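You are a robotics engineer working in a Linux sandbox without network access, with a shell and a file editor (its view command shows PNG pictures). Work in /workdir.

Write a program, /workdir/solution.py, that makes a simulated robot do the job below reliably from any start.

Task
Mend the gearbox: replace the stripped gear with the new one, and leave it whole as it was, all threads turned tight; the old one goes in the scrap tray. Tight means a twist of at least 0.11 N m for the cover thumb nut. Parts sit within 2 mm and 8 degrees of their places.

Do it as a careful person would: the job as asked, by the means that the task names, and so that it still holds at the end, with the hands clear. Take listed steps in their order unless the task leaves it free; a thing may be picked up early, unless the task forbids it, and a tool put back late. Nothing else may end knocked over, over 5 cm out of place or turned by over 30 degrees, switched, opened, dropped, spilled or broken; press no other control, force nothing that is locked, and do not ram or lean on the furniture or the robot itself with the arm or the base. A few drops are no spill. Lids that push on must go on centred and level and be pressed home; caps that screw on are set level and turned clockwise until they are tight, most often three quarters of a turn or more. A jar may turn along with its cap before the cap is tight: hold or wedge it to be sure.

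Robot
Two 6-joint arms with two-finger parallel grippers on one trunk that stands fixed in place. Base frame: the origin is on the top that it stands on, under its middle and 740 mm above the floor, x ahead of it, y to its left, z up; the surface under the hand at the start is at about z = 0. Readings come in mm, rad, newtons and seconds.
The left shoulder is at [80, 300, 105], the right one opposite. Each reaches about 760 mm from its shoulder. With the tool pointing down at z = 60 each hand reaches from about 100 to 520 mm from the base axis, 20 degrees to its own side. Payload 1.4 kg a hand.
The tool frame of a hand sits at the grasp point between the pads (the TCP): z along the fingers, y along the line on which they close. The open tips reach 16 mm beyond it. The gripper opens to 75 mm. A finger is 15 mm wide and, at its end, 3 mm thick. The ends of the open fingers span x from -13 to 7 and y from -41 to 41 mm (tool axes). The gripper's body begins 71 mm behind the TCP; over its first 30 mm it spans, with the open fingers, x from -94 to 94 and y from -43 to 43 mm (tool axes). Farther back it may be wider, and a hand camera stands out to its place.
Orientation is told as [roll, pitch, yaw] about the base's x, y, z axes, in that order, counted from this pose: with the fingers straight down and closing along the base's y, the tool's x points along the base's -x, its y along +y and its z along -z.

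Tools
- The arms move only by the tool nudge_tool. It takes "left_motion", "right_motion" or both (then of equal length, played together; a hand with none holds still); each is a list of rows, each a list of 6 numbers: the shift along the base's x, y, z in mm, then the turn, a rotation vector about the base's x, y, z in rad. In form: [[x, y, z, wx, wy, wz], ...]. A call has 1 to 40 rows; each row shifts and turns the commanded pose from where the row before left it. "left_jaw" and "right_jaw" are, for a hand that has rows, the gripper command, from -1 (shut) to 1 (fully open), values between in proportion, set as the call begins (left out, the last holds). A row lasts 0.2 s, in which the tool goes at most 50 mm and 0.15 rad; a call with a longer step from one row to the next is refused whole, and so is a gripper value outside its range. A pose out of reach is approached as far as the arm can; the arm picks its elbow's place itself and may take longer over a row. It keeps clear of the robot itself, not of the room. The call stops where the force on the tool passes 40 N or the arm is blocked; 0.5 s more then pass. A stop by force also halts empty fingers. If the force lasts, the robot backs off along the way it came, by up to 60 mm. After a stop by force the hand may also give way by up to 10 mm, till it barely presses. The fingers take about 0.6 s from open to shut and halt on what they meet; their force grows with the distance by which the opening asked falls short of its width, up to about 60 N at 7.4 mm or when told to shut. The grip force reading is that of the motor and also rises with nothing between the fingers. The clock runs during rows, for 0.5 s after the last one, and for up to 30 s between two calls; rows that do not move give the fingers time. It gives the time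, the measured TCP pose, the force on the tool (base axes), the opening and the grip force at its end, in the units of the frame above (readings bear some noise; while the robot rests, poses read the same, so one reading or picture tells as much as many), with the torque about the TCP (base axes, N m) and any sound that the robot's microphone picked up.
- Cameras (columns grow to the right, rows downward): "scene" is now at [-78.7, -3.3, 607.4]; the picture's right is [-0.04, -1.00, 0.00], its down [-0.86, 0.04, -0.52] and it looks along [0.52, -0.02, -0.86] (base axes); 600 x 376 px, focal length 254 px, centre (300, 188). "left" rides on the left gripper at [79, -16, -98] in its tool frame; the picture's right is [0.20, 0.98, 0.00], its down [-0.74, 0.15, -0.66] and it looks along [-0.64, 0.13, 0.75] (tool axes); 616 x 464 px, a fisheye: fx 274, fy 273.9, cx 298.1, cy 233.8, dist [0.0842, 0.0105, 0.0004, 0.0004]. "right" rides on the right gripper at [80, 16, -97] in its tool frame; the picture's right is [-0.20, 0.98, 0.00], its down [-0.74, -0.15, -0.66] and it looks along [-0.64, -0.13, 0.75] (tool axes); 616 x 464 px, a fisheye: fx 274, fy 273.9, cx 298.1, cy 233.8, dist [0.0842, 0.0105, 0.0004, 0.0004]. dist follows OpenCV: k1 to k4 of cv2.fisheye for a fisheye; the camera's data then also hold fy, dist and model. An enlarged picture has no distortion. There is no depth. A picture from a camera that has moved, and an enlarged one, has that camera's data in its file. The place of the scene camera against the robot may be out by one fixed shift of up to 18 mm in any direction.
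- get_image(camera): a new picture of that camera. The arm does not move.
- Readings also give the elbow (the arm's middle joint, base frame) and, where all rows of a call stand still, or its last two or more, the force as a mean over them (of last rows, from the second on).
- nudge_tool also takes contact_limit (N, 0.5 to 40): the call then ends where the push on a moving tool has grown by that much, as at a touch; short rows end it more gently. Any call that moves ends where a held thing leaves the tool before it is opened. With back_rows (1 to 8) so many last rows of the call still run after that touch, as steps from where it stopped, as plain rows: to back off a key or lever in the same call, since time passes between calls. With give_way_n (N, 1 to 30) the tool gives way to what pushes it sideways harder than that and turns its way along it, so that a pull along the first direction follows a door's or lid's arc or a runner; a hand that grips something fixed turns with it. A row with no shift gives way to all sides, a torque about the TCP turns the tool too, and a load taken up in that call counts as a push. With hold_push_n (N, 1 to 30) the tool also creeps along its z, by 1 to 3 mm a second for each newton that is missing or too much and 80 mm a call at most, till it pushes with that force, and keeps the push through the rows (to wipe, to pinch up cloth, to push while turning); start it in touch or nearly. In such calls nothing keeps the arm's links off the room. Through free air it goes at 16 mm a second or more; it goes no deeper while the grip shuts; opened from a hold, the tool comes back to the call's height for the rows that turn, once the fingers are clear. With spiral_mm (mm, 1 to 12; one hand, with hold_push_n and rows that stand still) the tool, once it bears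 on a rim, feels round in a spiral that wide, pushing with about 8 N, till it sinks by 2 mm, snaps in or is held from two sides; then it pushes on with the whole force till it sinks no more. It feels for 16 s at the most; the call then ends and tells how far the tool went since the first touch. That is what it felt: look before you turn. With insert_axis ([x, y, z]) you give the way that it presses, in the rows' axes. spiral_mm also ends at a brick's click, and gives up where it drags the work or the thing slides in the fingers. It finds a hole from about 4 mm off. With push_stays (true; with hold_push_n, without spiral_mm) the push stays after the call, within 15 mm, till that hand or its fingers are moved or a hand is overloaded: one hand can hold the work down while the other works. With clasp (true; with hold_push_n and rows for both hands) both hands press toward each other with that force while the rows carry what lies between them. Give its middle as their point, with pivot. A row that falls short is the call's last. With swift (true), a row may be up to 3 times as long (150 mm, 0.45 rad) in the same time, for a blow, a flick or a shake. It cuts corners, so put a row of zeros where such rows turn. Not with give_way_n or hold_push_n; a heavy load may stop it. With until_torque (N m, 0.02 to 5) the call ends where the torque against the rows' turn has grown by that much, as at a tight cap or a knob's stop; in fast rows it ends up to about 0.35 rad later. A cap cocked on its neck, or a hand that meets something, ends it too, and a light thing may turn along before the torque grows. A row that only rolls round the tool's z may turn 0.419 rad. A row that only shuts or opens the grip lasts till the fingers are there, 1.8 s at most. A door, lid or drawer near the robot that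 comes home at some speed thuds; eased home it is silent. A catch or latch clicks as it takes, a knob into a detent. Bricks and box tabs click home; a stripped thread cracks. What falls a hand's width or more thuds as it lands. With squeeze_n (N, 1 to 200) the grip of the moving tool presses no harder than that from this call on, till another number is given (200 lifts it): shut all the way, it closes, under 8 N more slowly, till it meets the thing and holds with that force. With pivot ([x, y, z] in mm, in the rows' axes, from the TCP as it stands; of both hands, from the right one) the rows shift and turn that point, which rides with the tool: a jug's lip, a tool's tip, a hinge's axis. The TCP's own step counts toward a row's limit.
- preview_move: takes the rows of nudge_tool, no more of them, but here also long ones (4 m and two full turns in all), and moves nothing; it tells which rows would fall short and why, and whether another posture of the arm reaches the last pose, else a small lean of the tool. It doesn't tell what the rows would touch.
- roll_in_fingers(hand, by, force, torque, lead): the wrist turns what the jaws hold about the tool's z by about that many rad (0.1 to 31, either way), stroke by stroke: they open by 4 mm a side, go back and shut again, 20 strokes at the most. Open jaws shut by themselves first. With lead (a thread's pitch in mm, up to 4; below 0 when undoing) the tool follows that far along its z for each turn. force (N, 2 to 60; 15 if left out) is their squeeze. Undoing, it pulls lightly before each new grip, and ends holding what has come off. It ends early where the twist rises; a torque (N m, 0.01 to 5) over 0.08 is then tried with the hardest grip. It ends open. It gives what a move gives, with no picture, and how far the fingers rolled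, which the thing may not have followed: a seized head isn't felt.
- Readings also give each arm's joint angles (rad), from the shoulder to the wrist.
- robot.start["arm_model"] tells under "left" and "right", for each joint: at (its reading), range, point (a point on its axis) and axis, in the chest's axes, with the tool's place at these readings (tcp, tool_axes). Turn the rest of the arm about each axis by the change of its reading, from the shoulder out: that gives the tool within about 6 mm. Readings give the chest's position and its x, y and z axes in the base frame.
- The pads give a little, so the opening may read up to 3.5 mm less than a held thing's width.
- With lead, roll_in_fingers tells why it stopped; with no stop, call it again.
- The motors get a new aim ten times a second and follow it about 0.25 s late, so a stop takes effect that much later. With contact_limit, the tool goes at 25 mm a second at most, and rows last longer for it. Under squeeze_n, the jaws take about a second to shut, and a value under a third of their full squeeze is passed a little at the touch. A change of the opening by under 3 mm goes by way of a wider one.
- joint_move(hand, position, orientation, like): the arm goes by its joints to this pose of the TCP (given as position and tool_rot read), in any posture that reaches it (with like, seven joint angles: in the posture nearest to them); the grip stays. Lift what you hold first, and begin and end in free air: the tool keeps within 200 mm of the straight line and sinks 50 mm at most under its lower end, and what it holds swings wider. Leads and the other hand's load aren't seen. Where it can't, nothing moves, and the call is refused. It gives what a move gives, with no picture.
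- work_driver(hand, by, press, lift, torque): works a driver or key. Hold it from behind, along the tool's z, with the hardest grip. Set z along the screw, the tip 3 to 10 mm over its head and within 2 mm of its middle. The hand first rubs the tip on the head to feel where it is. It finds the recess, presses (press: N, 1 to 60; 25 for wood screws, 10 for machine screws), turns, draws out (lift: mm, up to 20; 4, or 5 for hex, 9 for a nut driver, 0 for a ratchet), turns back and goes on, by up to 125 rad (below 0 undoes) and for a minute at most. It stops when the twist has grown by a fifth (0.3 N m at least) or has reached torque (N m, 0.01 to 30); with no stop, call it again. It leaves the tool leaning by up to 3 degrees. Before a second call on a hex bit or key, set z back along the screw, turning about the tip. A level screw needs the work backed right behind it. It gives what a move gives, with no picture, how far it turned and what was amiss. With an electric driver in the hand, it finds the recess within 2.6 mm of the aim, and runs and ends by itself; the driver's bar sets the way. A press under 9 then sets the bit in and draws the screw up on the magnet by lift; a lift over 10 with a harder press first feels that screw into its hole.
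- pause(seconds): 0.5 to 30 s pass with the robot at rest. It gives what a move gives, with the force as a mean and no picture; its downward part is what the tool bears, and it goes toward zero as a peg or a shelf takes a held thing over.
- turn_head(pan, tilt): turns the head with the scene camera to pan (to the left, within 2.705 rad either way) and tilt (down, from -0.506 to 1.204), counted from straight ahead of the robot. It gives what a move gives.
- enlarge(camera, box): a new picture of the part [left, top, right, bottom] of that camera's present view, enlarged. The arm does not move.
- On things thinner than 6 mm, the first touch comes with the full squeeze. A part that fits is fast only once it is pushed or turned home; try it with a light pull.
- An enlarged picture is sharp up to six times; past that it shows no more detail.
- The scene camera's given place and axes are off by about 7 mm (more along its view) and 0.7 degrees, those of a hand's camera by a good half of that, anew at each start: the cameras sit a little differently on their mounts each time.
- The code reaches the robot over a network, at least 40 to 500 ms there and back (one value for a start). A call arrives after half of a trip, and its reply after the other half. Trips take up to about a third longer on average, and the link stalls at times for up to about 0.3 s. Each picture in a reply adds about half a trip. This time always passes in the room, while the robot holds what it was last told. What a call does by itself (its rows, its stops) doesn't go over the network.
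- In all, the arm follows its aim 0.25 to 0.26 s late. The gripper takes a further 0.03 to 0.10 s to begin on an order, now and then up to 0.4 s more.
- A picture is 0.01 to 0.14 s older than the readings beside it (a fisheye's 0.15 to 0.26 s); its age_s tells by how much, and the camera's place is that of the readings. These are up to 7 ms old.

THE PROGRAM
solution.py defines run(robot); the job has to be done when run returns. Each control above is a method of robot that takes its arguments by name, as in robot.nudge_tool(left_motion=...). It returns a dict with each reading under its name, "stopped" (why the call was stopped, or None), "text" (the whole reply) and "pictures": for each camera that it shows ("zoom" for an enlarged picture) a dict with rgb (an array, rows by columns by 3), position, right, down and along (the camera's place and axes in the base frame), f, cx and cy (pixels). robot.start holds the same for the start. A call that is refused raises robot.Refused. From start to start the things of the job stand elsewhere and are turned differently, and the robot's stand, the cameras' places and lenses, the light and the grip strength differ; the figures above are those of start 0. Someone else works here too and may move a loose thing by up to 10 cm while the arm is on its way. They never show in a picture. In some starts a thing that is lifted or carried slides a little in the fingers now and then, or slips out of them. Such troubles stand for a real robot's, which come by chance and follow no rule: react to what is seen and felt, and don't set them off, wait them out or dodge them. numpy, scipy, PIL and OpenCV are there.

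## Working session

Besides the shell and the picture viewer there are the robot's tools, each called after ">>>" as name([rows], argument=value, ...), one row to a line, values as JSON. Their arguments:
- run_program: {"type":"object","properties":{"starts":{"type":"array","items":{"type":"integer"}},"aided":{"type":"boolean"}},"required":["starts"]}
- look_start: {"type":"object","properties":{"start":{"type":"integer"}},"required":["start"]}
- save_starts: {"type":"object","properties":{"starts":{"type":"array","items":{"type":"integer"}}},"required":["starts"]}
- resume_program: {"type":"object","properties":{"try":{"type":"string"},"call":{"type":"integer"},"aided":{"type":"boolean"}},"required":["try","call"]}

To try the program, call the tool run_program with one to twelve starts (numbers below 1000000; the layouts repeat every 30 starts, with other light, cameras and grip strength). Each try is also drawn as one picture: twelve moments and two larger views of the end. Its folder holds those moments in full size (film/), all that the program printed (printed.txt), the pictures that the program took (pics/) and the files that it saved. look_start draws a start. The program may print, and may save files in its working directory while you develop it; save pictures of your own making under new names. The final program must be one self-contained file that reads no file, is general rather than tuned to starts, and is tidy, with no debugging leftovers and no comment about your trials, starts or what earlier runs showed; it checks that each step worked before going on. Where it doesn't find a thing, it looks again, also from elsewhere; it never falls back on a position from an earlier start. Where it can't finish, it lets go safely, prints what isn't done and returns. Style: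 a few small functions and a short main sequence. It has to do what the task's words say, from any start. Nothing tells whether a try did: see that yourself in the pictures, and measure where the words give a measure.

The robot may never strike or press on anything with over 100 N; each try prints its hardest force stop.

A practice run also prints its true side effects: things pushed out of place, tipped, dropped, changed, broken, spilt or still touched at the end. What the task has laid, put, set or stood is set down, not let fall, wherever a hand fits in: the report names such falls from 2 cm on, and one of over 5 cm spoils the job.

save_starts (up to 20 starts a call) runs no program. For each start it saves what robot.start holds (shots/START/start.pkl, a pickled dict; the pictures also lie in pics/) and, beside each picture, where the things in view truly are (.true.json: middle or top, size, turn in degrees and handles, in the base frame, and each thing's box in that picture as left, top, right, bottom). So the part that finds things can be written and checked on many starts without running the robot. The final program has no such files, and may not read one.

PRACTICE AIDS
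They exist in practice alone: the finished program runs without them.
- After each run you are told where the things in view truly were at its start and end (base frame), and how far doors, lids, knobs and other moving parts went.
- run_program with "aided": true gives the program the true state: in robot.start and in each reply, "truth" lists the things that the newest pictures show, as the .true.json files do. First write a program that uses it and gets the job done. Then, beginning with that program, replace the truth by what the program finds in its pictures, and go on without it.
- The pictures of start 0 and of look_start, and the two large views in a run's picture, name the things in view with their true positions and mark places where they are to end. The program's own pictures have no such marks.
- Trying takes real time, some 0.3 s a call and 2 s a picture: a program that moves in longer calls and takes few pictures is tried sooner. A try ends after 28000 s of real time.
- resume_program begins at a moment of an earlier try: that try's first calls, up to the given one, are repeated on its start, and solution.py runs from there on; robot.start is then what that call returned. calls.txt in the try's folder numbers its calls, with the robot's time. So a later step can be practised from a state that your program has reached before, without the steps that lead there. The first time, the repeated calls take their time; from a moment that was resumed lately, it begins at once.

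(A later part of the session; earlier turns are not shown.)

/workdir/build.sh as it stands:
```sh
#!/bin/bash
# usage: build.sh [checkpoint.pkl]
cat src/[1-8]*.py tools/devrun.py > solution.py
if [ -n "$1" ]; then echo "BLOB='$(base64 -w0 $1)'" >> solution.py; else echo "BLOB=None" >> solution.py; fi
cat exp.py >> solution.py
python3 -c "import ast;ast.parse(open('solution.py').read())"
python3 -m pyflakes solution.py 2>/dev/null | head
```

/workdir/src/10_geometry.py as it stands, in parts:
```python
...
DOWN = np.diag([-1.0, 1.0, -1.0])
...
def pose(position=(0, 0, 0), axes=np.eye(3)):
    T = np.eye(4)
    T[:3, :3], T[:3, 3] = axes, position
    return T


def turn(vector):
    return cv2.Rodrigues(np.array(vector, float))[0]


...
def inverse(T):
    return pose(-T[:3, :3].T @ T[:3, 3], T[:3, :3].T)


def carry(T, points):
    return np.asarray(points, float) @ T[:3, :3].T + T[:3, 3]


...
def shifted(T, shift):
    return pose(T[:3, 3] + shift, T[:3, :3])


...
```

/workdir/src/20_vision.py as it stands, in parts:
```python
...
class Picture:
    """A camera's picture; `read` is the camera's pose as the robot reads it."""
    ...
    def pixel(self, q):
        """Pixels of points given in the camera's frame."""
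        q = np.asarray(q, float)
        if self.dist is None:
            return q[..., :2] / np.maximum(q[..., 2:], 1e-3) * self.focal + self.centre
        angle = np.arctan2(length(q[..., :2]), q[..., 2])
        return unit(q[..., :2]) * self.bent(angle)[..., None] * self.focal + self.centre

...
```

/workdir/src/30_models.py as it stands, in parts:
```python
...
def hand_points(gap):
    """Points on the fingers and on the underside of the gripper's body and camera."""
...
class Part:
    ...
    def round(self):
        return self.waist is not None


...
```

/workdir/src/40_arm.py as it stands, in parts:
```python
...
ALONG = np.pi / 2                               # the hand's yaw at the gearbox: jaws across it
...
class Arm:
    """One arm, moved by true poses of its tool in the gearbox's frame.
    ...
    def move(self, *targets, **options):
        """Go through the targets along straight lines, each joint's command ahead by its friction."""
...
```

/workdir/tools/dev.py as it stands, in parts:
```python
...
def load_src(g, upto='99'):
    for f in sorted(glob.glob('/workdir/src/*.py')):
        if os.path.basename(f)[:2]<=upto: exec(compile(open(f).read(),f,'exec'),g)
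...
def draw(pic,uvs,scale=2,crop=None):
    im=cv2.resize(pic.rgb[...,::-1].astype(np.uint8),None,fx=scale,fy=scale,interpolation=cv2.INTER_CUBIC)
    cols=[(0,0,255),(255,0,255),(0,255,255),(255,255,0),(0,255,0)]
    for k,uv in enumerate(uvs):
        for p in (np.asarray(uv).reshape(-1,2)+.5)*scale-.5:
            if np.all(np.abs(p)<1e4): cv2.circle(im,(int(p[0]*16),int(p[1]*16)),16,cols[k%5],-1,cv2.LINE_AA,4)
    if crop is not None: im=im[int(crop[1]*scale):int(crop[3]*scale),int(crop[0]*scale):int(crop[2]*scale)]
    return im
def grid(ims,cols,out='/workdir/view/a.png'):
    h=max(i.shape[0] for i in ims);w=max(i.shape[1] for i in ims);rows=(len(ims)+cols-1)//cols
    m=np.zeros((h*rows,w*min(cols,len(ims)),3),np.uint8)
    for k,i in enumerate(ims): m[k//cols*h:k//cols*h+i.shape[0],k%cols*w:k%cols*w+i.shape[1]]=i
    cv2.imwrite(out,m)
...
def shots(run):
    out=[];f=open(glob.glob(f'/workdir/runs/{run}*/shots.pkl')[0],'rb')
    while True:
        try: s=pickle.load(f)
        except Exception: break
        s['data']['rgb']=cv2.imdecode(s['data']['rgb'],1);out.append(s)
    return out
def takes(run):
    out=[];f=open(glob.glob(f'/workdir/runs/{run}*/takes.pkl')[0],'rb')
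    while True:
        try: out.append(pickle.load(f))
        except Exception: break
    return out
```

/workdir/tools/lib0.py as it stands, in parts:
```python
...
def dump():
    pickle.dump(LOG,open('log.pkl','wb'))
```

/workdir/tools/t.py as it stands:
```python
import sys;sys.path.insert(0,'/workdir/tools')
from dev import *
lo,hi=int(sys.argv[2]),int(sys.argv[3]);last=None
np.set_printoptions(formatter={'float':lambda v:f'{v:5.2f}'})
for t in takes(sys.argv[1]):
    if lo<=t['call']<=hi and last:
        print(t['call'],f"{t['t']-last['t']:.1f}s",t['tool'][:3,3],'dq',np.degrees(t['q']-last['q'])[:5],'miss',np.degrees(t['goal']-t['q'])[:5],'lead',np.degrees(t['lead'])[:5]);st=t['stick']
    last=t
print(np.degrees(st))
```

```bash
cd /workdir && ls runs/030_start3 runs/030_start3/film; python3 - <<'E'
import sys;sys.path.insert(0,'/workdir/tools')
from dev import *
S=shots('030_start3');print([(i,s['call']) for i,s in enumerate(S) if 130<s['call']<245])
S=shots('030_start2');print([(i,s['call']) for i,s in enumerate(S) if 130<s['call']<225])
E
sed -n '/\[203\] CHECK/,$p' runs/030_start2/notes.txt | head -12 | cut -c1-200; python3 tools/t.py 030_start2 145 152
```

```text
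runs/030_start3:
calls.txt
cp130.pkl
cp144.pkl
cp159.pkl
cp175.pkl
cp217.pkl
cp77.pkl
film
film.png
notes.txt
pics
printed.txt
shots.pkl
solution.py
takes.pkl

runs/030_start3/film:
00_0s.png
01_25s.png
02_49s.png
03_88s.png
04_112s.png
05_143s.png
06_191s.png
07_240s.png
08_308s.png
09_430s.png
10_534s.png
11_654s.png
[(20, 132), (21, 134), (22, 146), (23, 148), (24, 161), (25, 163), (26, 168), (27, 177), (28, 178), (29, 179), (30, 181), (31, 182), (32, 184), (33, 196), (34, 197), (35, 199), (36, 200), (37, 202), (38, 205), (39, 207), (40, 212), (41, 215), (42, 219), (43, 231), (44, 243)]
[(22, 139), (23, 141), (24, 153), (25, 155), (26, 161), (27, 172), (28, 173), (29, 175), (30, 176), (31, 178), (32, 191), (33, 192), (34, 194), (35, 195), (36, 197), (37, 198), (38, 201), (39, 205), (40, 223), (41, 224)]
[203] CHECKPOINT fit new gear t 498.3 real 19:38:00
[203] grip 0.0 [90.  0.] [ 0.36 22.34]
[205] hover output gear [  16.15 -122.42   10.99] by [-0.34 -5.73 -3.35  0.85 -0.05 -0.31] 0.47 TRUE [  18 -116   14]t0
[218] touch True -8.8 [ 0.3 -1.6  5.1]
[220] closed 12.2 12.4
[223] look 0.67 [ 0.36 -0.74  0.6  -0.01  0.22  0.15]
[224] gauge [-0.25 -0.53 23.39] by [ 1.09 -0.53 -0.01  0.    0.    0.  ] 0.96 at [  0.9  -20.35  96.42] TRUE [  0 -18 107]t1
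[226] look 0.67 [-0.13  0.44 -0.65 -0.05 -0.23 -0.24]
[227] gauge [-0.25 -0.53 23.39] by [0. 0. 0. 0. 0. 0.] 0.96 at [ -0.   -20.6   81.03] TRUE [ -1 -18  92]t1
[229] look 0.68 [-0.23  0.73  0.16  0.03  0.01  0.14]
[233] look 0.67 [ 0.12 -0.16 -0.02 -0.12 -0.15 -0.05]
[233] aim [0. 0. 0.] at [ 0.21 -0.39  2.35] -0.62
145 3.2s [15.14 -116.24 40.96] dq [-15.95 -4.52 23.21 -18.19 -0.49] miss [-0.24  0.64  1.41 -2.04  0.32] lead [-0.05  0.68  0.71 -0.50 -0.11]
146 1.1s [15.74 -116.89 39.60] dq [-0.45 -0.45  0.76 -0.98 -0.57] miss [ 0.21  1.09  0.65 -1.06  0.89] lead [-0.13  1.23  0.98 -0.96  0.56]
147 0.9s [15.84 -115.67 39.41] dq [ 0.25 -0.08  0.15 -0.28  0.09] miss [-0.04  1.18  0.50 -0.78  0.80] lead [ 0.10  1.78  1.16 -1.14  1.10]
148 1.2s [16.14 -115.77 39.71] dq [-0.10  0.05 -0.15  0.18 -0.15] miss [ 0.05  0.76 -0.06  0.13  0.95] lead [ 0.13  1.49 -0.69  0.55  1.61]
149 1.2s [16.24 -115.78 39.32] dq [-0.04 -0.08  0.18 -0.25 -0.06] miss [ 0.10  1.02  0.13 -0.18  1.01] lead [ 0.19  1.75  0.76 -0.60  1.67]
150 1.7s [22.22 -115.47 40.05] dq [-0.17 -0.15  0.01 -1.34  0.32] miss [ 0.17  0.15 -0.01  1.34 -0.32] lead [ 0.09  0.88 -0.64  1.76  0.34]
151 2.4s [22.17 -118.66 113.65] dq [-0.21 -2.64 -13.74 17.03  0.91] miss [ 0.01 -0.37 -3.11  2.84 -0.92] lead [-0.10 -0.86 -1.63  1.28  0.51]
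152 2.8s [-1.34  0.23 112.88] dq [19.11 10.22 -13.05  4.11 -0.29] miss [-0.12  0.49 -1.43  1.29  0.16] lead [ 0.09 -0.33 -0.59  0.59 -0.60]
[ 0.10  0.82  0.84  0.70  0.61  0.33]
```

View /workdir/runs/030_start3/film/09_430s.png

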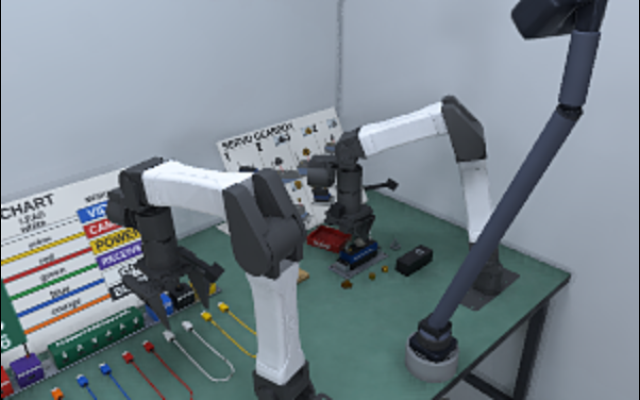

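```bash
cd /workdir && python3 - <<'E'
import sys;sys.path.insert(0,'/workdir/tools')
from dev import *
from scipy.spatial.transform import Rotation as R
for s in (0,5,6,8,10):
    T=takes(f'030_start{s}/' if False else f'030_start{s}');G=shots(f'030_start{s}')[-1]['G'];print('start',s,G)
    n=0
    for a,b in zip(T,T[1:]):
        if b['stopped'] and 'force' in b['stopped'] and not (a['stopped']):
            e=lambda t:np.degrees(R.from_matrix(t['tool'][:3,:3]@np.diag([-1,1,-1.])).as_euler('xyz')).round()
            print(b['call'],'from',a['tool'][:3,3].round(),e(a),'at',b['tool'][:3,3].round(),e(b),'base',(b['tool'][:3,3]+G).round(),'q',np.degrees(b['q']).round(),'goal',np.degrees(b['goal']).round(),'F',b['F']);n+=1
            if n>4:break
E
python3 - <<'E'
import json,glob
d=json.load(open(glob.glob('/workdir/shots/0/pics/*scene.true.json')[0]))
for t in (d if isinstance(d,list) else d.get('things',d)): print({k:v for k,v in t.items() if k in('name','centre','size','turn','top','tilt')})
E
```

```text
start 0 [ 337. -108.    0.]
195 from [-193.  272.  131.] [  1. -20.  45.] at [  -9. -219.  139.] [ 1. -6. 90.] base [ 328. -327.  139.] q [ -0.  -0. 101.  80.  85. -90.] goal [ -8.   2. 103.  76.  91. -98.] F [2.1 1.8 3.4]
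216 from [-119.   40.  128.] [ 0. -0. 45.] at [ -99. -232.  139.] [-2. -1. 79.] base [ 238. -340.  139.] q [  0. -20. 118.  80.  90. -79.] goal [ -21.  -25.  124.   82.   91. -111.] F [-1.6  1.  -0.6]
224 from [ -74. -223.  139.] [15. -6. 63.] at [ -45. -233.  146.] [  6. -11.  55.] base [ 292. -341.  146.] q [ -9.  -2. 102.  82.  78. -65.] goal [-31.  -3. 107.  76.  91. -76.] F [-2.3 -1.6  0. ]
268 from [-86.  53. 128.] [-0.  0. 46.] at [ -11. -222.  138.] [ 1. -4. 87.] base [ 326. -330.  138.] q [ -0.  -0. 102.  79.  86. -87.] goal [ -8.   2. 103.  76.  91. -98.] F [1.1 1.1 1.9]
284 from [-111.   65.  125.] [ 0.  0. 90.] at [-127. -224.  137.] [-0. -2. 90.] base [ 210. -332.  137.] q [  2. -27. 123.  84.  88. -88.] goal [ -21.  -25.  124.   82.   91. -111.] F [0.2 0.2 2.4]
start 5 [ 337. -108.    0.]
93 from [-88.  52. 128.] [ 0. -0. 45.] at [ -16. -218.  138.] [ 2. -6. 89.] base [ 321. -326.  138.] q [ -0.   5.  96.  86.  83. -93.] goal [  -8.    7.   97.   81.   89. -101.] F [-0.6  0.4  0.4]
104 from [ -21. -211.  150.] [  3. -11.  87.] at [  18. -214.  160.] [-10. -14.  80.] base [ 355. -322.  160.] q [ -3.   2.  95.  77.  77. -84.] goal [-21.   3. 101.  81.  90. -69.] F [-3.7  1.2 -1. ]
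122 from [-109.   65.  125.] [ 1.  1. 90.] at [-122. -226.  135.] [-2. -1. 90.] base [ 215. -334.  135.] q [  1. -22. 120.  85.  88. -92.] goal [ -19.  -20.  120.   84.   90. -112.] F [-0.4  1.8  1.7]
132 from [  15. -273.  130.] [ 1.  1. 43.] at [  17. -266.  133.] [-3. -5. 43.] base [ 354. -374.  133.] q [ -9.  13.  88.  78.  87. -54.] goal [-29.   2. 102.  81.  90. -77.] F [-6.5  1.5 -2.4]
184 from [-87.  52. 133.] [-1. -0. 45.] at [  15. -225.  140.] [ 0. -4. 79.] base [ 352. -333.  140.] q [ -1.  11.  89.  84.  85. -83.] goal [ -20.   16.   87.   83.   90. -113.] F [-2.9 -0.9  1.1]
start 6 [ 337. -108.    0.]
79 from [-90.  52. 130.] [ 0. -0. 45.] at [ -14. -221.  137.] [ 2. -5. 88.] base [ 323. -329.  137.] q [  0.  -0. 101.  80.  86. -89.] goal [ -7.   2. 102.  76.  91. -98.] F [1.2 2.4 3. ]
231 from [-188.  281.  127.] [ -0. -20.  45.] at [  10. -232.  136.] [-2. -0. 87.] base [ 347. -340.  136.] q [  1.   2. 101.  75.  91. -86.] goal [ -7.   1. 103.  75.  91. -98.] F [-1.2  0.8 -1. ]
239 from [ -26. -230.  134.] [ -8.  -1. 100.] at [ -14. -226.  137.] [-10.  -1. 103.] base [ 323. -334.  137.] q [   1.  -14.  115.   68.   88. -103.] goal [ -1. -13. 116.  77.  91. -92.] F [-0.3  1.   0.1]
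start 8 [ 337. -108.    0.]
92 from [ -11. -221.  141.] [ 1. -7. 90.] at [ -17. -216.  142.] [ 2. -8. 89.] base [ 320. -324.  142.] q [  0.   3.  98.  85.  84. -90.] goal [ -6.   5.  99.  79.  92. -98.] F [0.1 0.7 1.2]
171 from [-88.  52. 126.] [ 0.  0. 45.] at [  -1. -231.  131.] [-0. -1. 84.] base [ 336. -339.  131.] q [  2.   5.  98.  80.  91. -84.] goal [ -7.   5.  99.  79.  92. -98.] F [-0.8  0.  -0.3]
190 from [-110.   65.  123.] [ 0.  1. 90.] at [-121. -225.  134.] [-2. -2. 90.] base [ 216. -333.  134.] q [  3. -24. 121.  84.  90. -89.] goal [ -19.  -22.  122.   84.   92. -111.] F [-0.4 -1.2  0.9]
198 from [  13. -273.  131.] [ 1.  1. 43.] at [  21. -265.  137.] [-4. -7. 43.] base [ 358. -373.  137.] q [ -8.   9.  92.  75.  89. -52.] goal [-29.  -0. 105.  79.  92. -76.] F [1.7 0.8 0.2]
226 from [-195.  103.  127.] [-0. -0. 45.] at [  10. -217.  139.] [ 5. -7. 83.] base [ 347. -325.  139.] q [ -0.  11.  89.  87.  84. -85.] goal [ -11.   15.   87.   81.   92. -103.] F [1.3 0.6 2.1]
start 10 [ 337. -108.    0.]
144 from [-87.  52. 126.] [ 0.  0. 45.] at [ -12. -220.  140.] [ 1. -6. 88.] base [ 325. -328.  140.] q [ -0.   0. 101.  81.  85. -88.] goal [ -8.   2. 102.  76.  90. -97.] F [0.  2.3 2.5]
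162 from [ 11. -55. 127.] [ 0.  0. 45.] at [ -63. -227.  151.] [-4. -4. 80.] base [ 274. -335.  151.] q [ -1. -14. 111.  79.  87. -80.] goal [ -21.  -25.  123.   82.   91. -111.] F [-2.9  1.4 -2. ]
{'name': 'new gear', 'centre': [318.0, 23.0, 7.0], 'size': [25.0, 25.0, 14.0], 'tilt': 0}
{'name': 'steel output gear', 'centre': [337.0, -128.0, 73.0], 'size': [25.0, 25.0, 27.0], 'tilt': 0}
{'name': 'gear cover', 'centre': [337.0, -108.0, 64.0], 'size': [98.0, 38.0, 34.0], 'tilt': 0}
{'name': 'cover thumb nut', 'centre': [337.0, -66.0, 87.0], 'size': [16.0, 16.0, 14.0], 'tilt': 0}
{'name': 'cover thumb nut', 'centre': [337.0, -150.0, 87.0], 'size': [16.0, 16.0, 14.0], 'tilt': 0}
{'name': 'scrap tray', 'top': [404.0, -248.0, 4.0], 'size': [86.0, 66.0]}
{'name': 'yellow signal plug', 'centre': [415.0, 289.0, 5.0], 'size': [14.0, 10.0, 34.0], 'tilt': 90}
{'name': 'white signal plug', 'centre': [415.0, 335.0, 5.0], 'size': [14.0, 10.0, 34.0], 'tilt': 90}
{'name': 'yellow signal plug', 'centre': [415.0, 245.0, 5.0], 'size': [14.0, 10.0, 34.0], 'tilt': 90}
{'name': 'scrap tray', 'centre': [404.0, -248.0, 11.0], 'size': [96.0, 76.0, 22.0], 'tilt': 0}
{'name': 'white signal plug', 'centre': [415.0, 379.0, 5.0], 'size': [14.0, 10.0, 34.0], 'tilt': 90}
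{'name': 'yellow signal lead', 'centre': [314.0, 267.0, 2.0]}
{'name': 'white signal lead', 'centre': [314.0, 357.0, 2.0]}
{'name': 'red signal plug', 'centre': [415.0, 425.0, 5.0], 'size': [14.0, 10.0, 34.0], 'tilt': 90}
{'name': 'servo leaflet', 'centre': [610.0, -220.0, 133.0], 'size': [420.0, 193.0, 265.0], 'tilt': 0}
{'name': 'spare gear block', 'centre': [397.0, 52.0, 12.0], 'size': [50.0, 50.0, 24.0], 'tilt': 0}
```

```bash
cd /workdir && ls runs/030_start5/film runs/030_start8/film; grep -E "^ *(93|132|122)\b" runs/030_start5/calls.txt | cut -c1-200; python3 - <<'E'
import sys;sys.path.insert(0,'/workdir/tools')
from dev import *
S=shots('030_start5');print([(i,s['call'],s['tool'][:2,3].round().tolist()) for i,s in enumerate(S) if 85<s['call']<140])
E
```

```text
runs/030_start5/film:
00_0s.png
01_29s.png
02_53s.png
03_78s.png
04_108s.png
05_134s.png
06_174s.png
07_221s.png
08_280s.png
09_350s.png
10_435s.png
11_536s.png

runs/030_start8/film:
00_0s.png
01_41s.png
02_90s.png
03_129s.png
04_187s.png
05_290s.png
06_418s.png
07_667s.png
08_786s.png
09_928s.png
10_1147s.png
11_1330s.png
93 232.8 s nudge_tool
122 284.1 s nudge_tool
132 297.8 s nudge_tool
[(15, 88, [1.0, -42.0]), (16, 89, [0.0, -41.0]), (17, 91, [-88.0, 52.0]), (18, 92, [-88.0, 52.0]), (19, 96, [-23.0, -218.0]), (20, 97, [-23.0, -218.0]), (21, 98, [-23.0, -218.0]), (22, 102, [-21.0, -211.0]), (23, 103, [-21.0, -211.0]), (24, 107, [23.0, -232.0]), (25, 108, [23.0, -232.0]), (26, 111, [-122.0, -104.0]), (27, 113, [30.0, -92.0]), (28, 114, [30.0, -92.0]), (29, 117, [1.0, 129.0]), (30, 118, [1.0, 129.0]), (31, 119, [1.0, 129.0]), (32, 121, [-109.0, 65.0]), (33, 125, [-124.0, -222.0]), (34, 126, [-124.0, -222.0]), (35, 130, [15.0, -273.0]), (36, 131, [15.0, -273.0]), (37, 135, [2.0, -256.0]), (38, 136, [2.0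, -256.0]), (39, 139, [-2.0, 161.0])]
```

View /workdir/start0/pics/000_scene.png

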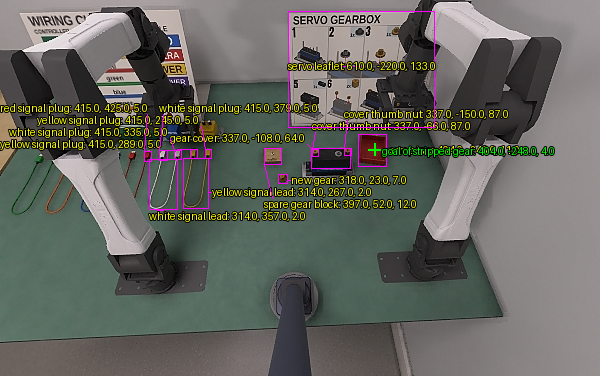

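```bash
cd /workdir && cat > exp.py <<'E'
@guarded
def run(robot):
    a=Arm(robot,'right')
    robot.nudge_tool(left_motion=[[-30, 25, 12, 0, 0, 0]] * 4)
    a.move(shifted(a.tool,60*Z))
    out=[]
    for gap,T in [(75,pose((250,-20,200),turn(-0.8*Y)@turn(ALONG*Z)@DOWN)),(14,pose((250,-20,200),turn(-0.8*Y)@turn(ALONG*Z)@DOWN)),(14,pose((250,-20,200),turn(-0.8*Y)@DOWN))]:
        a.move(T,jaw=gap,rest=4)
        r=robot.get_image(camera='scene');p=Picture(r['pictures']['scene'])
        c=p.pixel(carry(inverse(p.read),carry(a.tool,(20,0,-70))))
        r=robot.enlarge(camera='scene',box=[int(v) for v in (*(c-(110,85)),*(c+(110,85)))])
        out.append((dict(r['pictures']['zoom']),a.tool,a.gap))
    _pickle.dump(out,open('hand.pkl','wb'))
E
./build.sh
```

```text
(no output)
```

>>> run_program(starts=[1], aided=true)

```text
start 1: the program ran to its end; ended at 15 s after 11 calls; force stops 0; side effects: none; picture: runs/031_start1/film.png
truly, at the start (base frame, mm): new gear middle [325.0, -281.0, 7.0], turned -87.0 degrees; gear cover middle [237.0, -208.0, 64.0], turned -90.0 degrees; cover thumb nut middle [237.0, -166.0, 87.0], turned -90.0 degrees; cover thumb nut middle [237.0, -250.0, 87.0], turned -90.0 degrees; scrap tray top [349.0, -167.0, 4.0], turned -25.0 degrees; white signal plug middle [315.0, 279.0, 5.0], turned -90.0 degrees; servo leaflet middle [535.0, -262.0, 133.0], turned -92.0 degrees; red signal plug middle [315.0, 325.0, 5.0], turned -90.0 degrees; white signal plug middle [315.0, 235.0, 5.0], turned -90.0 degrees; yellow signal plug middle [315.0, 189.0, 5.0], turned -90.0 degrees; wiring chart middle [546.0, 392.0, 133.0], turned -90.0 degrees; scrap tray middle [349.0, -167.0, 11.0], turned -25.0 degrees;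 yellow signal plug middle [315.0, 145.0, 5.0], turned -90.0 degrees; white signal lead middle [214.0, 257.0, 2.0]; yellow signal lead middle [214.0, 167.0, 2.0]; spare gear block middle [297.0, -48.0, 12.0], turned -90.0 degrees
truly, at the end (base frame, mm): new gear middle [325.0, -281.0, 7.0], turned -87.0 degrees; steel output gear middle [237.0, -228.0, 73.0], turned -90.0 degrees; gear cover middle [237.0, -208.0, 64.0], turned -90.0 degrees; cover thumb nut middle [237.0, -166.0, 87.0], turned -90.0 degrees; cover thumb nut middle [237.0, -250.0, 87.0], turned -90.0 degrees; scrap tray top [349.0, -167.0, 4.0], turned -25.0 degrees; red signal plug middle [315.0, 325.0, 5.0], turned -90.0 degrees; white signal plug middle [315.0, 279.0, 5.0], turned -90.0 degrees; spare gear block middle [297.0, -48.0, 12.0], turned -90.0 degrees; white signal lead middle [214.0, 257.0, 2.0]; white signal plug middle [315.0, 235.0, 5.0], turned -90.0 degrees; scrap tray middle [349.0, -167.0, 11.0], turned -25.0 degrees; yellow signal plug middle [315.0, 189.0, 5.0], turned -90.0 degrees; yellow signal plug middle [315.0, 145.0, 5.0], turned -90.0 degrees; wiring chart middle [546.0, 392.0, 133.0], turned -90.0 degrees; yellow signal lead middle [214.0, 167.0, 2.0]
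```

```bash
cd /workdir && cat > tools/g3.py <<'E'
import sys;sys.path.insert(0,'/workdir/tools')
from dev import *
load_src(globals())
ims=[]
for d,T,gap in pickle.load(open('/workdir/runs/031_start1/hand.pkl','rb')):
    p=Picture(d);f=lambda P:p.pixel(carry(inverse(p.read)@T,P))
    g=np.array([(x,0,z) for x in range(-100,201,50) for z in range(0,-201,-50)])
    p.rgb=255*(p.rgb/255)**0.6
    ims.append(draw(p,[f(hand_points(gap)),f(g)*1.0],1));print(p.size)
grid(ims,2)
E
python3 tools/g3.py
```

```text
[600 376]
[600 376]
[600 376]
```

View /workdir/view/a.png

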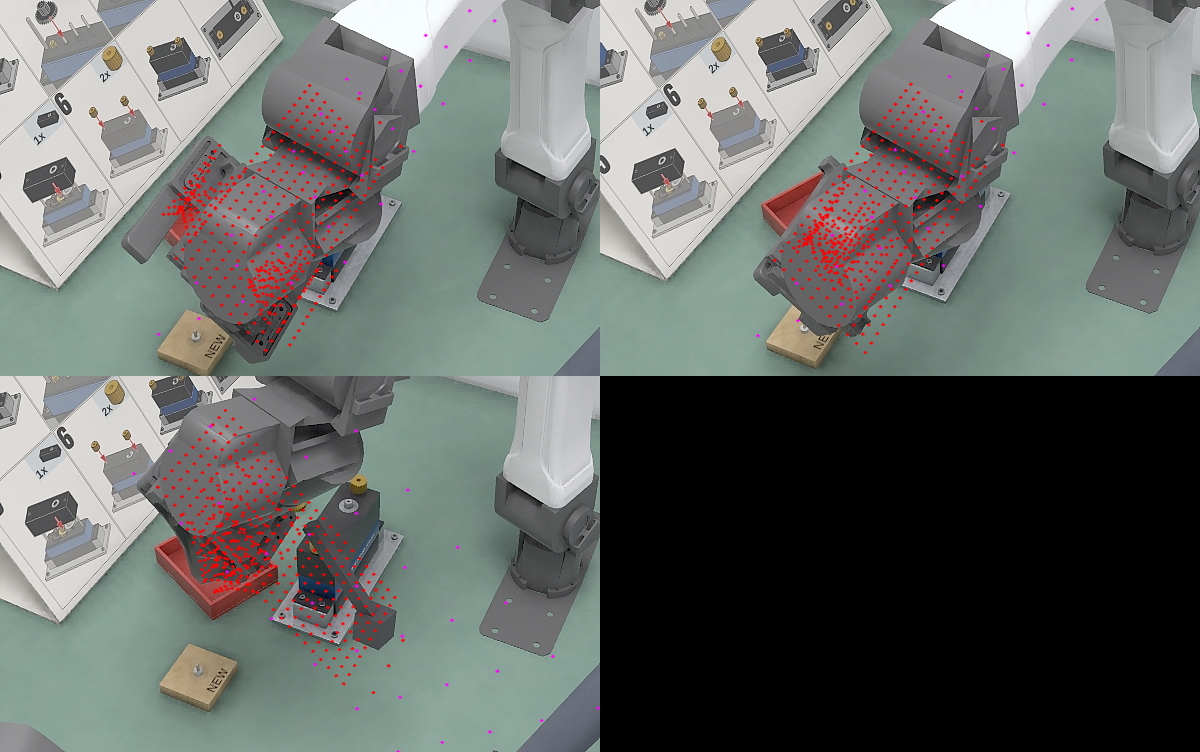

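```bash
cd /workdir && cat > exp.py <<'E'
@guarded
def run(robot):
    a=Arm(robot,'right')
    robot.nudge_tool(left_motion=[[-30, 25, 12, 0, 0, 0]] * 4)
    a.move(shifted(a.tool,60*Z))
    out=[]
    for gap,T in [(75,pose((250,20,150),turn(0.6*Y)@turn(ALONG*Z)@DOWN)),(14,pose((250,20,150),turn(0.6*Y)@turn(ALONG*Z)@DOWN)),(14,pose((250,20,150),turn(0.6*Y)@DOWN)),(45,pose((250,20,150),turn(0.6*Y)@DOWN))]:
        a.move(T,jaw=gap,rest=4)
        r=robot.get_image(camera='scene');p=Picture(r['pictures']['scene'])
        c=p.pixel(carry(inverse(p.read),carry(a.tool,(20,0,-70))))
        r=robot.enlarge(camera='scene',box=[int(v) for v in (*(c-(100,63)),*(c+(100,63)))])
        out.append((dict(r['pictures']['zoom']),a.tool,a.gap))
    _pickle.dump(out,open('hand.pkl','wb'))
E
./build.sh; sed -i 's/031_start1/032_start1/; s/\[f(hand_points(gap)),f(g)\*1.0\]/[f(g),f(hand_points(gap)[:-267:2])]/' tools/g3.py
```

```text
(no output)
```

>>> run_program(starts=[1], aided=true)

```text
start 1: the program ran to its end; ended at 16 s after 14 calls; force stops 0; side effects: none; picture: runs/032_start1/film.png
truly, at the start (base frame, mm): new gear middle [325.0, -281.0, 7.0], turned -87.0 degrees; gear cover middle [237.0, -208.0, 64.0], turned -90.0 degrees; cover thumb nut middle [237.0, -166.0, 87.0], turned -90.0 degrees; cover thumb nut middle [237.0, -250.0, 87.0], turned -90.0 degrees; scrap tray top [349.0, -167.0, 4.0], turned -25.0 degrees; white signal plug middle [315.0, 279.0, 5.0], turned -90.0 degrees; servo leaflet middle [535.0, -262.0, 133.0], turned -92.0 degrees; red signal plug middle [315.0, 325.0, 5.0], turned -90.0 degrees; white signal plug middle [315.0, 235.0, 5.0], turned -90.0 degrees; yellow signal plug middle [315.0, 189.0,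 5.0], turned -90.0 degrees; wiring chart middle [546.0, 392.0, 133.0], turned -90.0 degrees; scrap tray middle [349.0, -167.0, 11.0], turned -25.0 degrees; yellow signal plug middle [315.0, 145.0, 5.0], turned -90.0 degrees; white signal lead middle [214.0, 257.0, 2.0]; yellow signal lead middle [214.0, 167.0, 2.0]; spare gear block middle [297.0, -48.0, 12.0], turned -90.0 degrees
truly, at the end (base frame, mm): gear cover middle [237.0, -208.0, 64.0], turned -90.0 degrees; scrap tray top [349.0, -167.0, 4.0], turned -25.0 degrees; yellow signal plug middle [315.0, 145.0, 5.0], turned -90.0 degrees; yellow signal plug middle [315.0, 189.0, 5.0], turned -90.0 degrees; white signal plug middle [315.0, 235.0, 5.0], turned -90.0 degrees; yellow signal lead middle [214.0, 167.0, 2.0]; red signal plug middle [315.0, 325.0, 5.0], turned -90.0 degrees; white signal plug middle [315.0, 279.0, 5.0], turned -90.0 degrees; spare gear block middle [297.0, -48.0, 12.0], turned -90.0 degrees; white signal lead middle [214.0, 257.0, 2.0]; wiring chart middle [546.0, 392.0, 133.0], turned -90.0 degrees; scrap tray middle [349.0, -167.0, 11.0], turned -25.0 degrees; servo leaflet middle [535.0, -262.0, 133.0], turned -92.0 degrees
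```

```bash
cd /workdir && python3 tools/g3.py
```

```text
[600 376]
[600 376]
[600 376]
[600 376]
```

View /workdir/view/a.png

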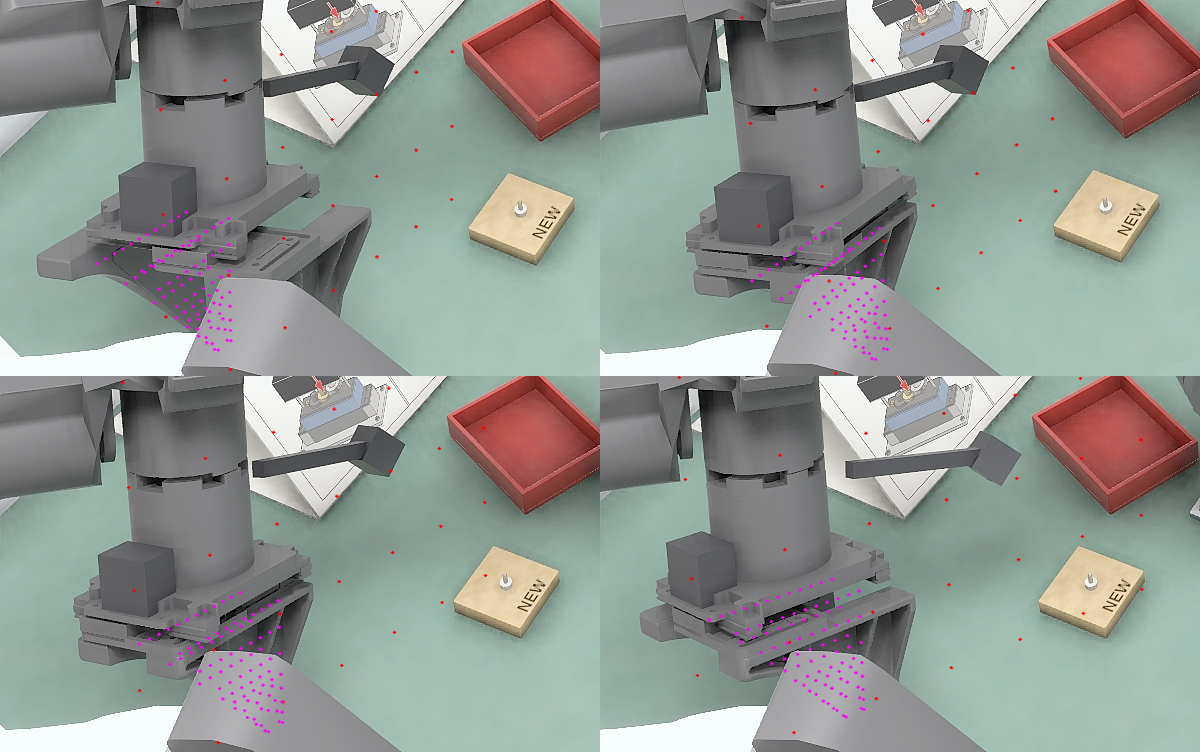

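```bash
cd /workdir && for s in 5 6 8; do echo == $s; grep -E "identify thumb|hover thumb|touch|grip |TROUBLE|closed" runs/030_start$s/notes.txt | cut -c1-170 | head -14; done; echo == 12;  sed -n '/^\[517\]/,/^\[575\]/p' runs/030_start12/notes.txt | grep -v look | cut -c1-170 | head -24
```

```text
== 5
[84] TROUBLE remove the fingers missed the thumb nut TRUE [ 0 42 87]t0 [  22 -235    7]t90
[92] identify thumb nut [-91.66 354.37  12.44] 88.0 1.74 [1.83 1.86 1.89] TRUE [ 0 42 87]t0 [  22 -235    7]t90
[97] identify thumb nut [  17.04 -225.     -0.74] 93.0 0.51 [0.51 0.52 0.52] TRUE [ 0 42 87]t0 [  22 -235    7]t90
[98] identify thumb nut [ -21.68 -142.55   12.6 ] 89.0 3.08 [3.09 3.13 3.17] TRUE [ 0 42 87]t0 [  22 -235    7]t90
[103] identify thumb nut [  20.32 -225.27   -0.64] 93.0 0.78 [0.79 0.79 0.8 ] TRUE [ 0 42 87]t0 [  22 -235    7]t90
[108] identify thumb nut [  24.95 -231.57   -4.6 ] 5.0 0.7 [0.71 0.71 0.71] TRUE [ 0 42 87]t0 [  22 -235    7]t90
[114] identify thumb nut [ -16.27 -129.43   11.07] 90.0 2.13 [2.14 2.22 2.49] TRUE [ 0 42 87]t0 [  22 -235    7]t90
[118] identify thumb nut [99.3 18.2 -0. ] 0.0 inf [inf inf inf] TRUE [ 0 42 87]t0 [  22 -235    7]t90
[119] identify thumb nut [ 62.76 390.33   5.9 ] 90.0 2.61 [3.33  inf  inf] TRUE [ 0 42 87]t0 [  22 -235    7]t90
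[126] identify thumb nut [ -19.96 -129.9     0.  ] 0.0 inf [inf inf inf] TRUE [ 0 42 87]t0 [  22 -235    7]t90
[131] identify thumb nut [-37.53 -64.38  -0.  ] 0.0 inf [inf inf inf] TRUE [ 0 42 87]t0 [  22 -235    7]t90
[136] identify thumb nut [-39.22 -70.16  -0.  ] 0.0 inf [inf inf inf] TRUE [ 0 42 87]t0 [  22 -235    7]t90
[140] identify thumb nut [-65.16 348.59   9.71] 89.0 2.85 [2.86 3.33 3.35] TRUE [ 0 42 87]t0 [  22 -235    7]t90
[141] identify thumb nut [-49.11 346.88  11.05] 89.0 2.79 [2.85 3.31 3.35] TRUE [ 0 42 87]t0 [  22 -235    7]t90
== 6
[68] TROUBLE remove the fingers missed the thumb nut TRUE [ 0 42 87]t0 [-251  141    7]t90
[76] identify thumb nut [-262.15  142.3     0.43] 93.0 0.99 [1.02 1.06 1.09] TRUE [ 0 42 87]t0 [-251  141    7]t90
[77] identify thumb nut [-88.32 371.58  10.85] 90.0 1.24 [1.3  1.33 1.36] TRUE [ 0 42 87]t0 [-251  141    7]t90
[78] identify thumb nut [ 84.17 208.35  13.25] 89.0 2.69 [2.75 2.76 2.77] TRUE [ 0 42 87]t0 [-251  141    7]t90
[88] identify thumb nut [205.66 103.44  -0.  ] 0.0 inf [inf inf inf] TRUE [ 0 42 87]t0 [-251  141    7]t90
[91] identify thumb nut [-249.72  140.51    7.39] 93.0 0.84 [0.87 1.21 1.21] TRUE [ 0 42 87]t0 [-251  141    7]t90
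[92] identify thumb nut [103.54 214.07  13.04] 89.0 2.95 [2.95 2.95 2.99] TRUE [ 0 42 87]t0 [-251  141    7]t90
[95] identify thumb nut [-260.83  141.18    2.53] 92.0 0.65 [0.66 0.67 0.69] TRUE [ 0 42 87]t0 [-251  141    7]t90
[96] identify thumb nut [ 96.06 210.06   6.24] 91.0 0.24 [0.26  inf  inf] TRUE [ 0 42 87]t0 [-251  141    7]t90
[100] identify thumb nut [102.53 212.83  13.39] 89.0 2.87 [2.9  2.9  2.95] TRUE [ 0 42 87]t0 [-251  141    7]t90
[103] identify thumb nut [ 80.9  216.55  12.73] 90.0 2.91 [2.92 2.93 2.94] TRUE [ 0 42 87]t0 [-251  141    7]t90
[106] identify thumb nut [-246.96  152.67    1.23] 94.0 0.36 [0.36 0.36 0.37] TRUE [ 0 42 87]t0 [-251  141    7]t90
[162] TROUBLE remove the fingers missed the thumb nut TRUE [ 16 234   7]t90 [-251  141    7]t90
[170] identify thumb nut [-258.3   146.57   -7.61] 4.0 1.11 [1.14 1.16 1.26] TRUE [ 16 234   7]t90 [-251  141    7]t90
== 8
[79] TROUBLE remove the fingers missed the thumb nut TRUE [ 0 42 87]t0 [  54 -199    7]t90
[88] identify thumb nut [  60.58 -196.77   -1.12] 87.0 0.82 [0.82 0.83 0.87] TRUE [ 0 42 87]t0 [  54 -199    7]t90
[89] identify thumb nut [-94.79 369.6   11.31] 91.0 1.7 [1.72 1.74 1.8 ] TRUE [ 0 42 87]t0 [  54 -199    7]t90
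[90] identify thumb nut [-81.64 343.73   7.39] 90.0 3.38 [3.41 3.48 3.49] TRUE [ 0 42 87]t0 [  54 -199    7]t90
[95] identify thumb nut [  50.05 -201.87    0.4 ] 89.0 0.31 [0.31 0.32 0.32] TRUE [ 0 42 87]t0 [  54 -199    7]t90
[96] identify thumb nut [57.88 -1.83 13.59] 89.0 2.69 [2.7  2.71 2.72] TRUE [ 0 42 87]t0 [  54 -199    7]t90
[101] identify thumb nut [  53.   -203.05    0.48] 89.0 0.3 [0.31 0.32 0.32] TRUE [ 0 42 87]t0 [  54 -199    7]t90
[161] TROUBLE remove the fingers missed the thumb nut TRUE [ 3 15 88]t90 [  54 -199    7]t90
[169] identify thumb nut [-77.49 342.06  11.31] 89.0 3.38 [3.42 3.45 3.46] TRUE [ 3 15 88]t90 [  54 -199    7]t90
[170] identify thumb nut [-95.46 366.68  10.66] 91.0 1.59 [1.6  1.63 1.64] TRUE [ 3 15 88]t90 [  54 -199    7]t90
[175] identify thumb nut [58.73 -8.21 14.1 ] 89.0 2.54 [2.55 2.57 2.6 ] TRUE [ 3 15 88]t90 [  54 -199    7]t90
[181] identify thumb nut [58.89 -0.18 17.28] 90.0 2.1 [2.11 2.16 2.17] TRUE [ 3 15 88]t90 [  54 -199    7]t90
[184] identify thumb nut [103.83 -31.35  -0.  ] 0.0 inf [inf inf inf] TRUE [ 3 15 88]t90 [  54 -199    7]t90
[185] identify thumb nut [ 31.32 391.97   9.68] 89.0 3.19 [3.2  3.24 3.25] TRUE [ 3 15 88]t90 [  54 -199    7]t90
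== 12
[517] identify thumb nut [-34.03 139.84   1.16] 89.0 0.24 [0.25 0.38 0.39] TRUE [-31 140   7]t90 [  0 -42  87]t0
[517] grip 34.1 [57.16  0.  ] [ 0.1  38.81]
[519] hover thumb nut [-34.03 138.67   2.09] by [-0.   -1.17  0.93  0.17 -0.11  0.49] 0.24 TRUE [-31 140   7]t90 [  0 -42  87]t0
[524] touch True 6.54 [-2.7 -2.9  1.6]
[526] closed 14.6 14.7
[527] TROUBLE fasten the thumb nut slipped out of the fingers TRUE [-33 138   7]t0 [  0 -42  87]t0
[533] SITS? thumb nut TRUE [-33 138   7]t0 [  0 -42  87]t0
[533] sits [0. 0. 0.] inf
[540] identify thumb nut [-31.25 143.62  -1.59] 0.0 0.1 [0.15 0.16 0.19] TRUE [-33 138   7]t0 [  0 -42  87]t0
[541] identify thumb nut [ 50.4  140.13  -0.  ] 0.0 inf [inf inf inf] TRUE [-33 138   7]t0 [  0 -42  87]t0
[544] identify thumb nut [-31.37 143.43  -1.54] 0.0 0.09 [0.14 0.15 0.19] TRUE [-33 138   7]t0 [  0 -42  87]t0
[544] grip 0.9 [150.   0.] [ 0.25 60.46]
[547] hover thumb nut [-35.34 142.6    0.55] by [-3.97 -0.83  2.09 -0.46 -0.53 -1.6 ] 0.21 TRUE [-33 138   7]t0 [  0 -42  87]t0
[555] touch True 2.04 [0.1 0.2 5.1]
[557] closed 14.0 14.7
[561] gauge [ 3.13 -0.35 22.85] by [ 2.14 -0.35  0.06 -0.   -0.31 -0.  ] 0.33 at [ 0.45 41.86 94.17] TRUE [  1  41 101]t0 [  0 -42  87]t0
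[564] gauge [ 3.01 -0.35 22.91] by [-0.12 -0.01  0.06 -0.   -0.31 -0.  ] 0.15 at [ 0.69 41.7  92.75] TRUE [  1  41 100]t0 [  0 -42  87]t0
[578] aim [0. 0. 0.] at [-0.81  0.21  0.95] -14.01
[579] dip [ 0.15  0.59 -1.49] [-0.6 -2.9  2.7]
[580] landed [-0.72  1.19 -1.58] -13.95 TRUE [ 0 42 92]t0 [  0 -42  87]t0
[582] pull 0.17
[592] turned t 1112.6 p [  2.34  39.03 101.73] rpy [ -0.3  -0.8 -60.6] F [4.8 3.  2. ] T [-0.11  0.    0.09] gap 15.0
[595] turned t 1123.7 p [  1.49  40.75 104.41] rpy [  0.   -0.6 -60.5] F [7.1 5.5 3.7] T [-0.09  0.08  0.1 ] gap 14.2
[598] turned t 1136.0 p [  1.72  40.13 103.34] rpy [ -0.4  -0.5 -60.7] F [3.6 2.6 0.1] T [-0.03 -0.07  0.04] gap 14.7
```

```bash
cd /workdir && grep -H -E "hover|touch" runs/030_start{2,3,6,9,11,12}/notes.txt | sed 's/runs.030_//; s/.notes.txt//' | cut -c1-165 | grep -v "start3:\[2[3-9]" | head -70
```

```text
start2:[178] hover new gear [ 12.04 113.88   0.21] by [-1.01 -0.75  2.16  0.22  0.37  0.29] 0.18 TRUE [ 12 114   7]t0
start2:[186] touch True 0.03 [0.1 0.5 3.7]
start2:[205] hover output gear [  16.15 -122.42   10.99] by [-0.34 -5.73 -3.35  0.85 -0.05 -0.31] 0.47 TRUE [  18 -116   14]t0
start2:[218] touch True -8.8 [ 0.3 -1.6  5.1]
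start2:[288] hover cover [ -47.6  -145.14   -2.27] by [ 1.03 -0.83 -1.17 -0.04 -0.62 -0.72] 0.07 TRUE [ -49 -145   17]t0
start2:[294] touch True 2.78 [-0.3 -0.4  5.5]
start2:[337] hover thumb nut [-73.2   39.61  -0.36] by [-1.57 -0.85  0.01 -0.06 -0.45  0.47] 0.07 TRUE [ 80 -14   7]t0 [-73  38   7]t0
start2:[344] touch True 0.58 [1.  0.7 5. ]
start2:[477] hover thumb nut [ 80.4  -14.93  -0.1 ] by [ 0.17  0.08 -0.3   0.21  0.06  0.2 ] 0.06 TRUE [ 80 -14   7]t0 [  0 -42  87]t0
start2:[484] touch True 0.11 [-1.1  0.5  5. ]
start3:[184] hover new gear [-48.63  92.61  -0.46] by [-1.88 -0.06  2.19 -0.   -0.23  0.48] 0.19 TRUE [-48  92   7]t0
start3:[191] touch True 0.17 [2.  0.2 5.7]
start3:[219] hover output gear [ -19.13 -125.4     8.83] by [-3.68 -5.6  -3.49  1.36 -0.21 -1.58] 0.37 TRUE [ -19 -120   14]t0
start3:[224] touch True 6.29 [1.1 0.8 7.7]
start6:[268] hover new gear [ 99.29 220.25   0.52] by [ 1.19 -0.78  2.15  0.34 -0.31  0.29] 0.22 TRUE [ 96 220   7]t0
start6:[272] touch True 4.0 [2.5 3.3 1.9]
start6:[285] hover new gear [  -1.83 -116.45    2.02] by [-0.02  2.89 -0.63 -0.26  0.01 -0.67] 0.06 TRUE [  -2 -114    7]t0
start6:[291] touch True 1.09 [3.  1.6 6.4]
start6:[323] hover output gear [ -57.35 -113.76    1.6 ] by [ 0.14  0.14  1.48  2.04 -0.36 -0.57] 0.17 TRUE [ -57 -114   14]t0
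start6:[330] touch True -0.92 [-1.4  0.1  5. ]
start6:[358] hover cover [-111.07  -21.5     1.85] by [-0.59 -4.31 -4.29 -3.14  0.45  0.3 ] 0.56 TRUE [-110  -19   17]t0
start6:[365] touch True -1.57 [-0.5 -0.2  7.9]
start9:[192] hover new gear [-75.54 121.6   -0.62] by [-1.21 -0.77  2.33  0.19 -0.23  0.03] 0.22 TRUE [-75 122   7]t0
start9:[198] touch True 0.26 [0.5 1.8 7.2]
start9:[220] hover output gear [80.14 31.48 -0.63] by [0. 0. 0. 0. 0. 0.] inf TRUE [123 116  14]t0
start9:[238] hover output gear [122.69 116.     3.84] by [ 0.16  0.74 -0.1   0.54  0.35  0.54] 0.1 TRUE [123 116  14]t0
start9:[247] touch True -2.27 [0.3 0.9 4.7]
start9:[269] hover cover [101.24 -94.33  -0.72] by [-1.28  1.48 -1.22  0.17  2.05  0.58] 0.15 TRUE [101 -96  17]t0
start9:[274] touch True 2.01 [0.8 0.4 5. ]
start9:[300] hover thumb nut [-74.69  49.26  -0.38] by [-2.06  0.29  0.39 -0.12 -0.24 -0.06] 0.07 TRUE [ 76 -15   7]t0 [-74  48   7]t0
start9:[306] touch True 0.78 [ 0.3  3.  10.9]
start9:[569] hover thumb nut [ 77.3  -17.03  -0.24] by [-0.13 -2.35  0.04 -0.01 -0.05 -0.25] 0.06 TRUE [ 76 -15   7]t0 [  0 -42  87]t0
start9:[574] touch True 1.05 [0.1 0.6 4.8]
start11:[237] hover new gear [-35.52  87.77  -0.74] by [ 1.51 -0.98  1.58 -0.26 -0.05 -0.22] 0.19 TRUE [-36  88   7]t0
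start11:[243] touch True 0.12 [0.2 1.6 5. ]
start11:[257] hover new gear [-78.67  78.8    0.01] by [ 0.52 -1.26  1.54  0.09 -0.08 -0.02] 0.11 TRUE [-79  80   7]t0
start11:[263] touch True -1.39 [1.2 0.  6.1]
start11:[322] hover output gear [78.86 -5.43  0.02] by [-0.73  1.36  1.31  1.83 -0.59  0.34] 0.19 TRUE [79 -6 14]t0
start11:[329] touch True -0.07 [-2.  -0.8  3.5]
start11:[359] hover cover [-101.33  -86.25   -2.64] by [ 0.81  0.86 -2.13 -0.21  0.28 -0.39] 0.12 TRUE [-101  -87   17]t0
start11:[364] touch True 2.3 [-5.7 -1.8  7.4]
start11:[386] hover thumb nut [-73.46 -17.26  -0.63] by [-0.88 -1.64  0.31 -0.12 -0.25 -0.24] 0.07 TRUE [-72  31   7]t0 [-73 -18   7]t0
start11:[392] touch True 0.18 [-0.2  1.8  8.2]
start11:[476] hover thumb nut [-72.56  32.04  -0.03] by [ 0.38  0.79  0.29 -0.05 -0.31 -0.49] 0.06 TRUE [-72  31   7]t0 [  0 -42  87]t0
start11:[482] touch True -0.04 [-0.4  0.4  4.8]
start12:[202] hover new gear [84.7  73.47  1.97] by [-0.08  0.87  2.51  0.55  0.79  0.49] 0.22 TRUE [84 75  7]t0
start12:[210] touch True -0.9 [3.  4.2 5.2]
start12:[229] hover output gear [-81.67  78.49   1.03] by [-1.1  -0.4   1.41  2.29 -0.56 -0.06] 0.19 TRUE [-80  77  14]t0
start12:[236] touch True -0.27 [1.  0.6 3. ]
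start12:[264] hover cover [-104.53  -88.84   -2.09] by [ 0.03  0.74 -3.72 -0.43 -0.28 -0.02] 0.24 TRUE [-105  -89   17]t0
start12:[269] touch True 1.85 [ 0.1 -0.4  5.1]
start12:[306] hover thumb nut [-73.45 -18.57  -0.39] by [-1.46 -2.16  0.06 -0.04 -0.35 -0.26] 0.07 TRUE [-72  28   7]t0 [-74 -19   7]t0
start12:[312] touch True -0.15 [1.4 0.4 6.4]
start12:[462] hover thumb nut [-71.1   29.4   -0.39] by [ 0.73 -2.    0.17 -0.07 -0.31 -0.28] 0.06 TRUE [-72  28   7]t0 [  0 -42  87]t0
start12:[468] touch True 0.56 [0.2 2.8 4.2]
start12:[519] hover thumb nut [-34.03 138.67   2.09] by [-0.   -1.17  0.93  0.17 -0.11  0.49] 0.24 TRUE [-31 140   7]t90 [  0 -42  87]t0
start12:[524] touch True 6.54 [-2.7 -2.9  1.6]
start12:[547] hover thumb nut [-35.34 142.6    0.55] by [-3.97 -0.83  2.09 -0.46 -0.53 -1.6 ] 0.21 TRUE [-33 138   7]t0 [  0 -42  87]t0
start12:[555] touch True 2.04 [0.1 0.2 5.1]
```

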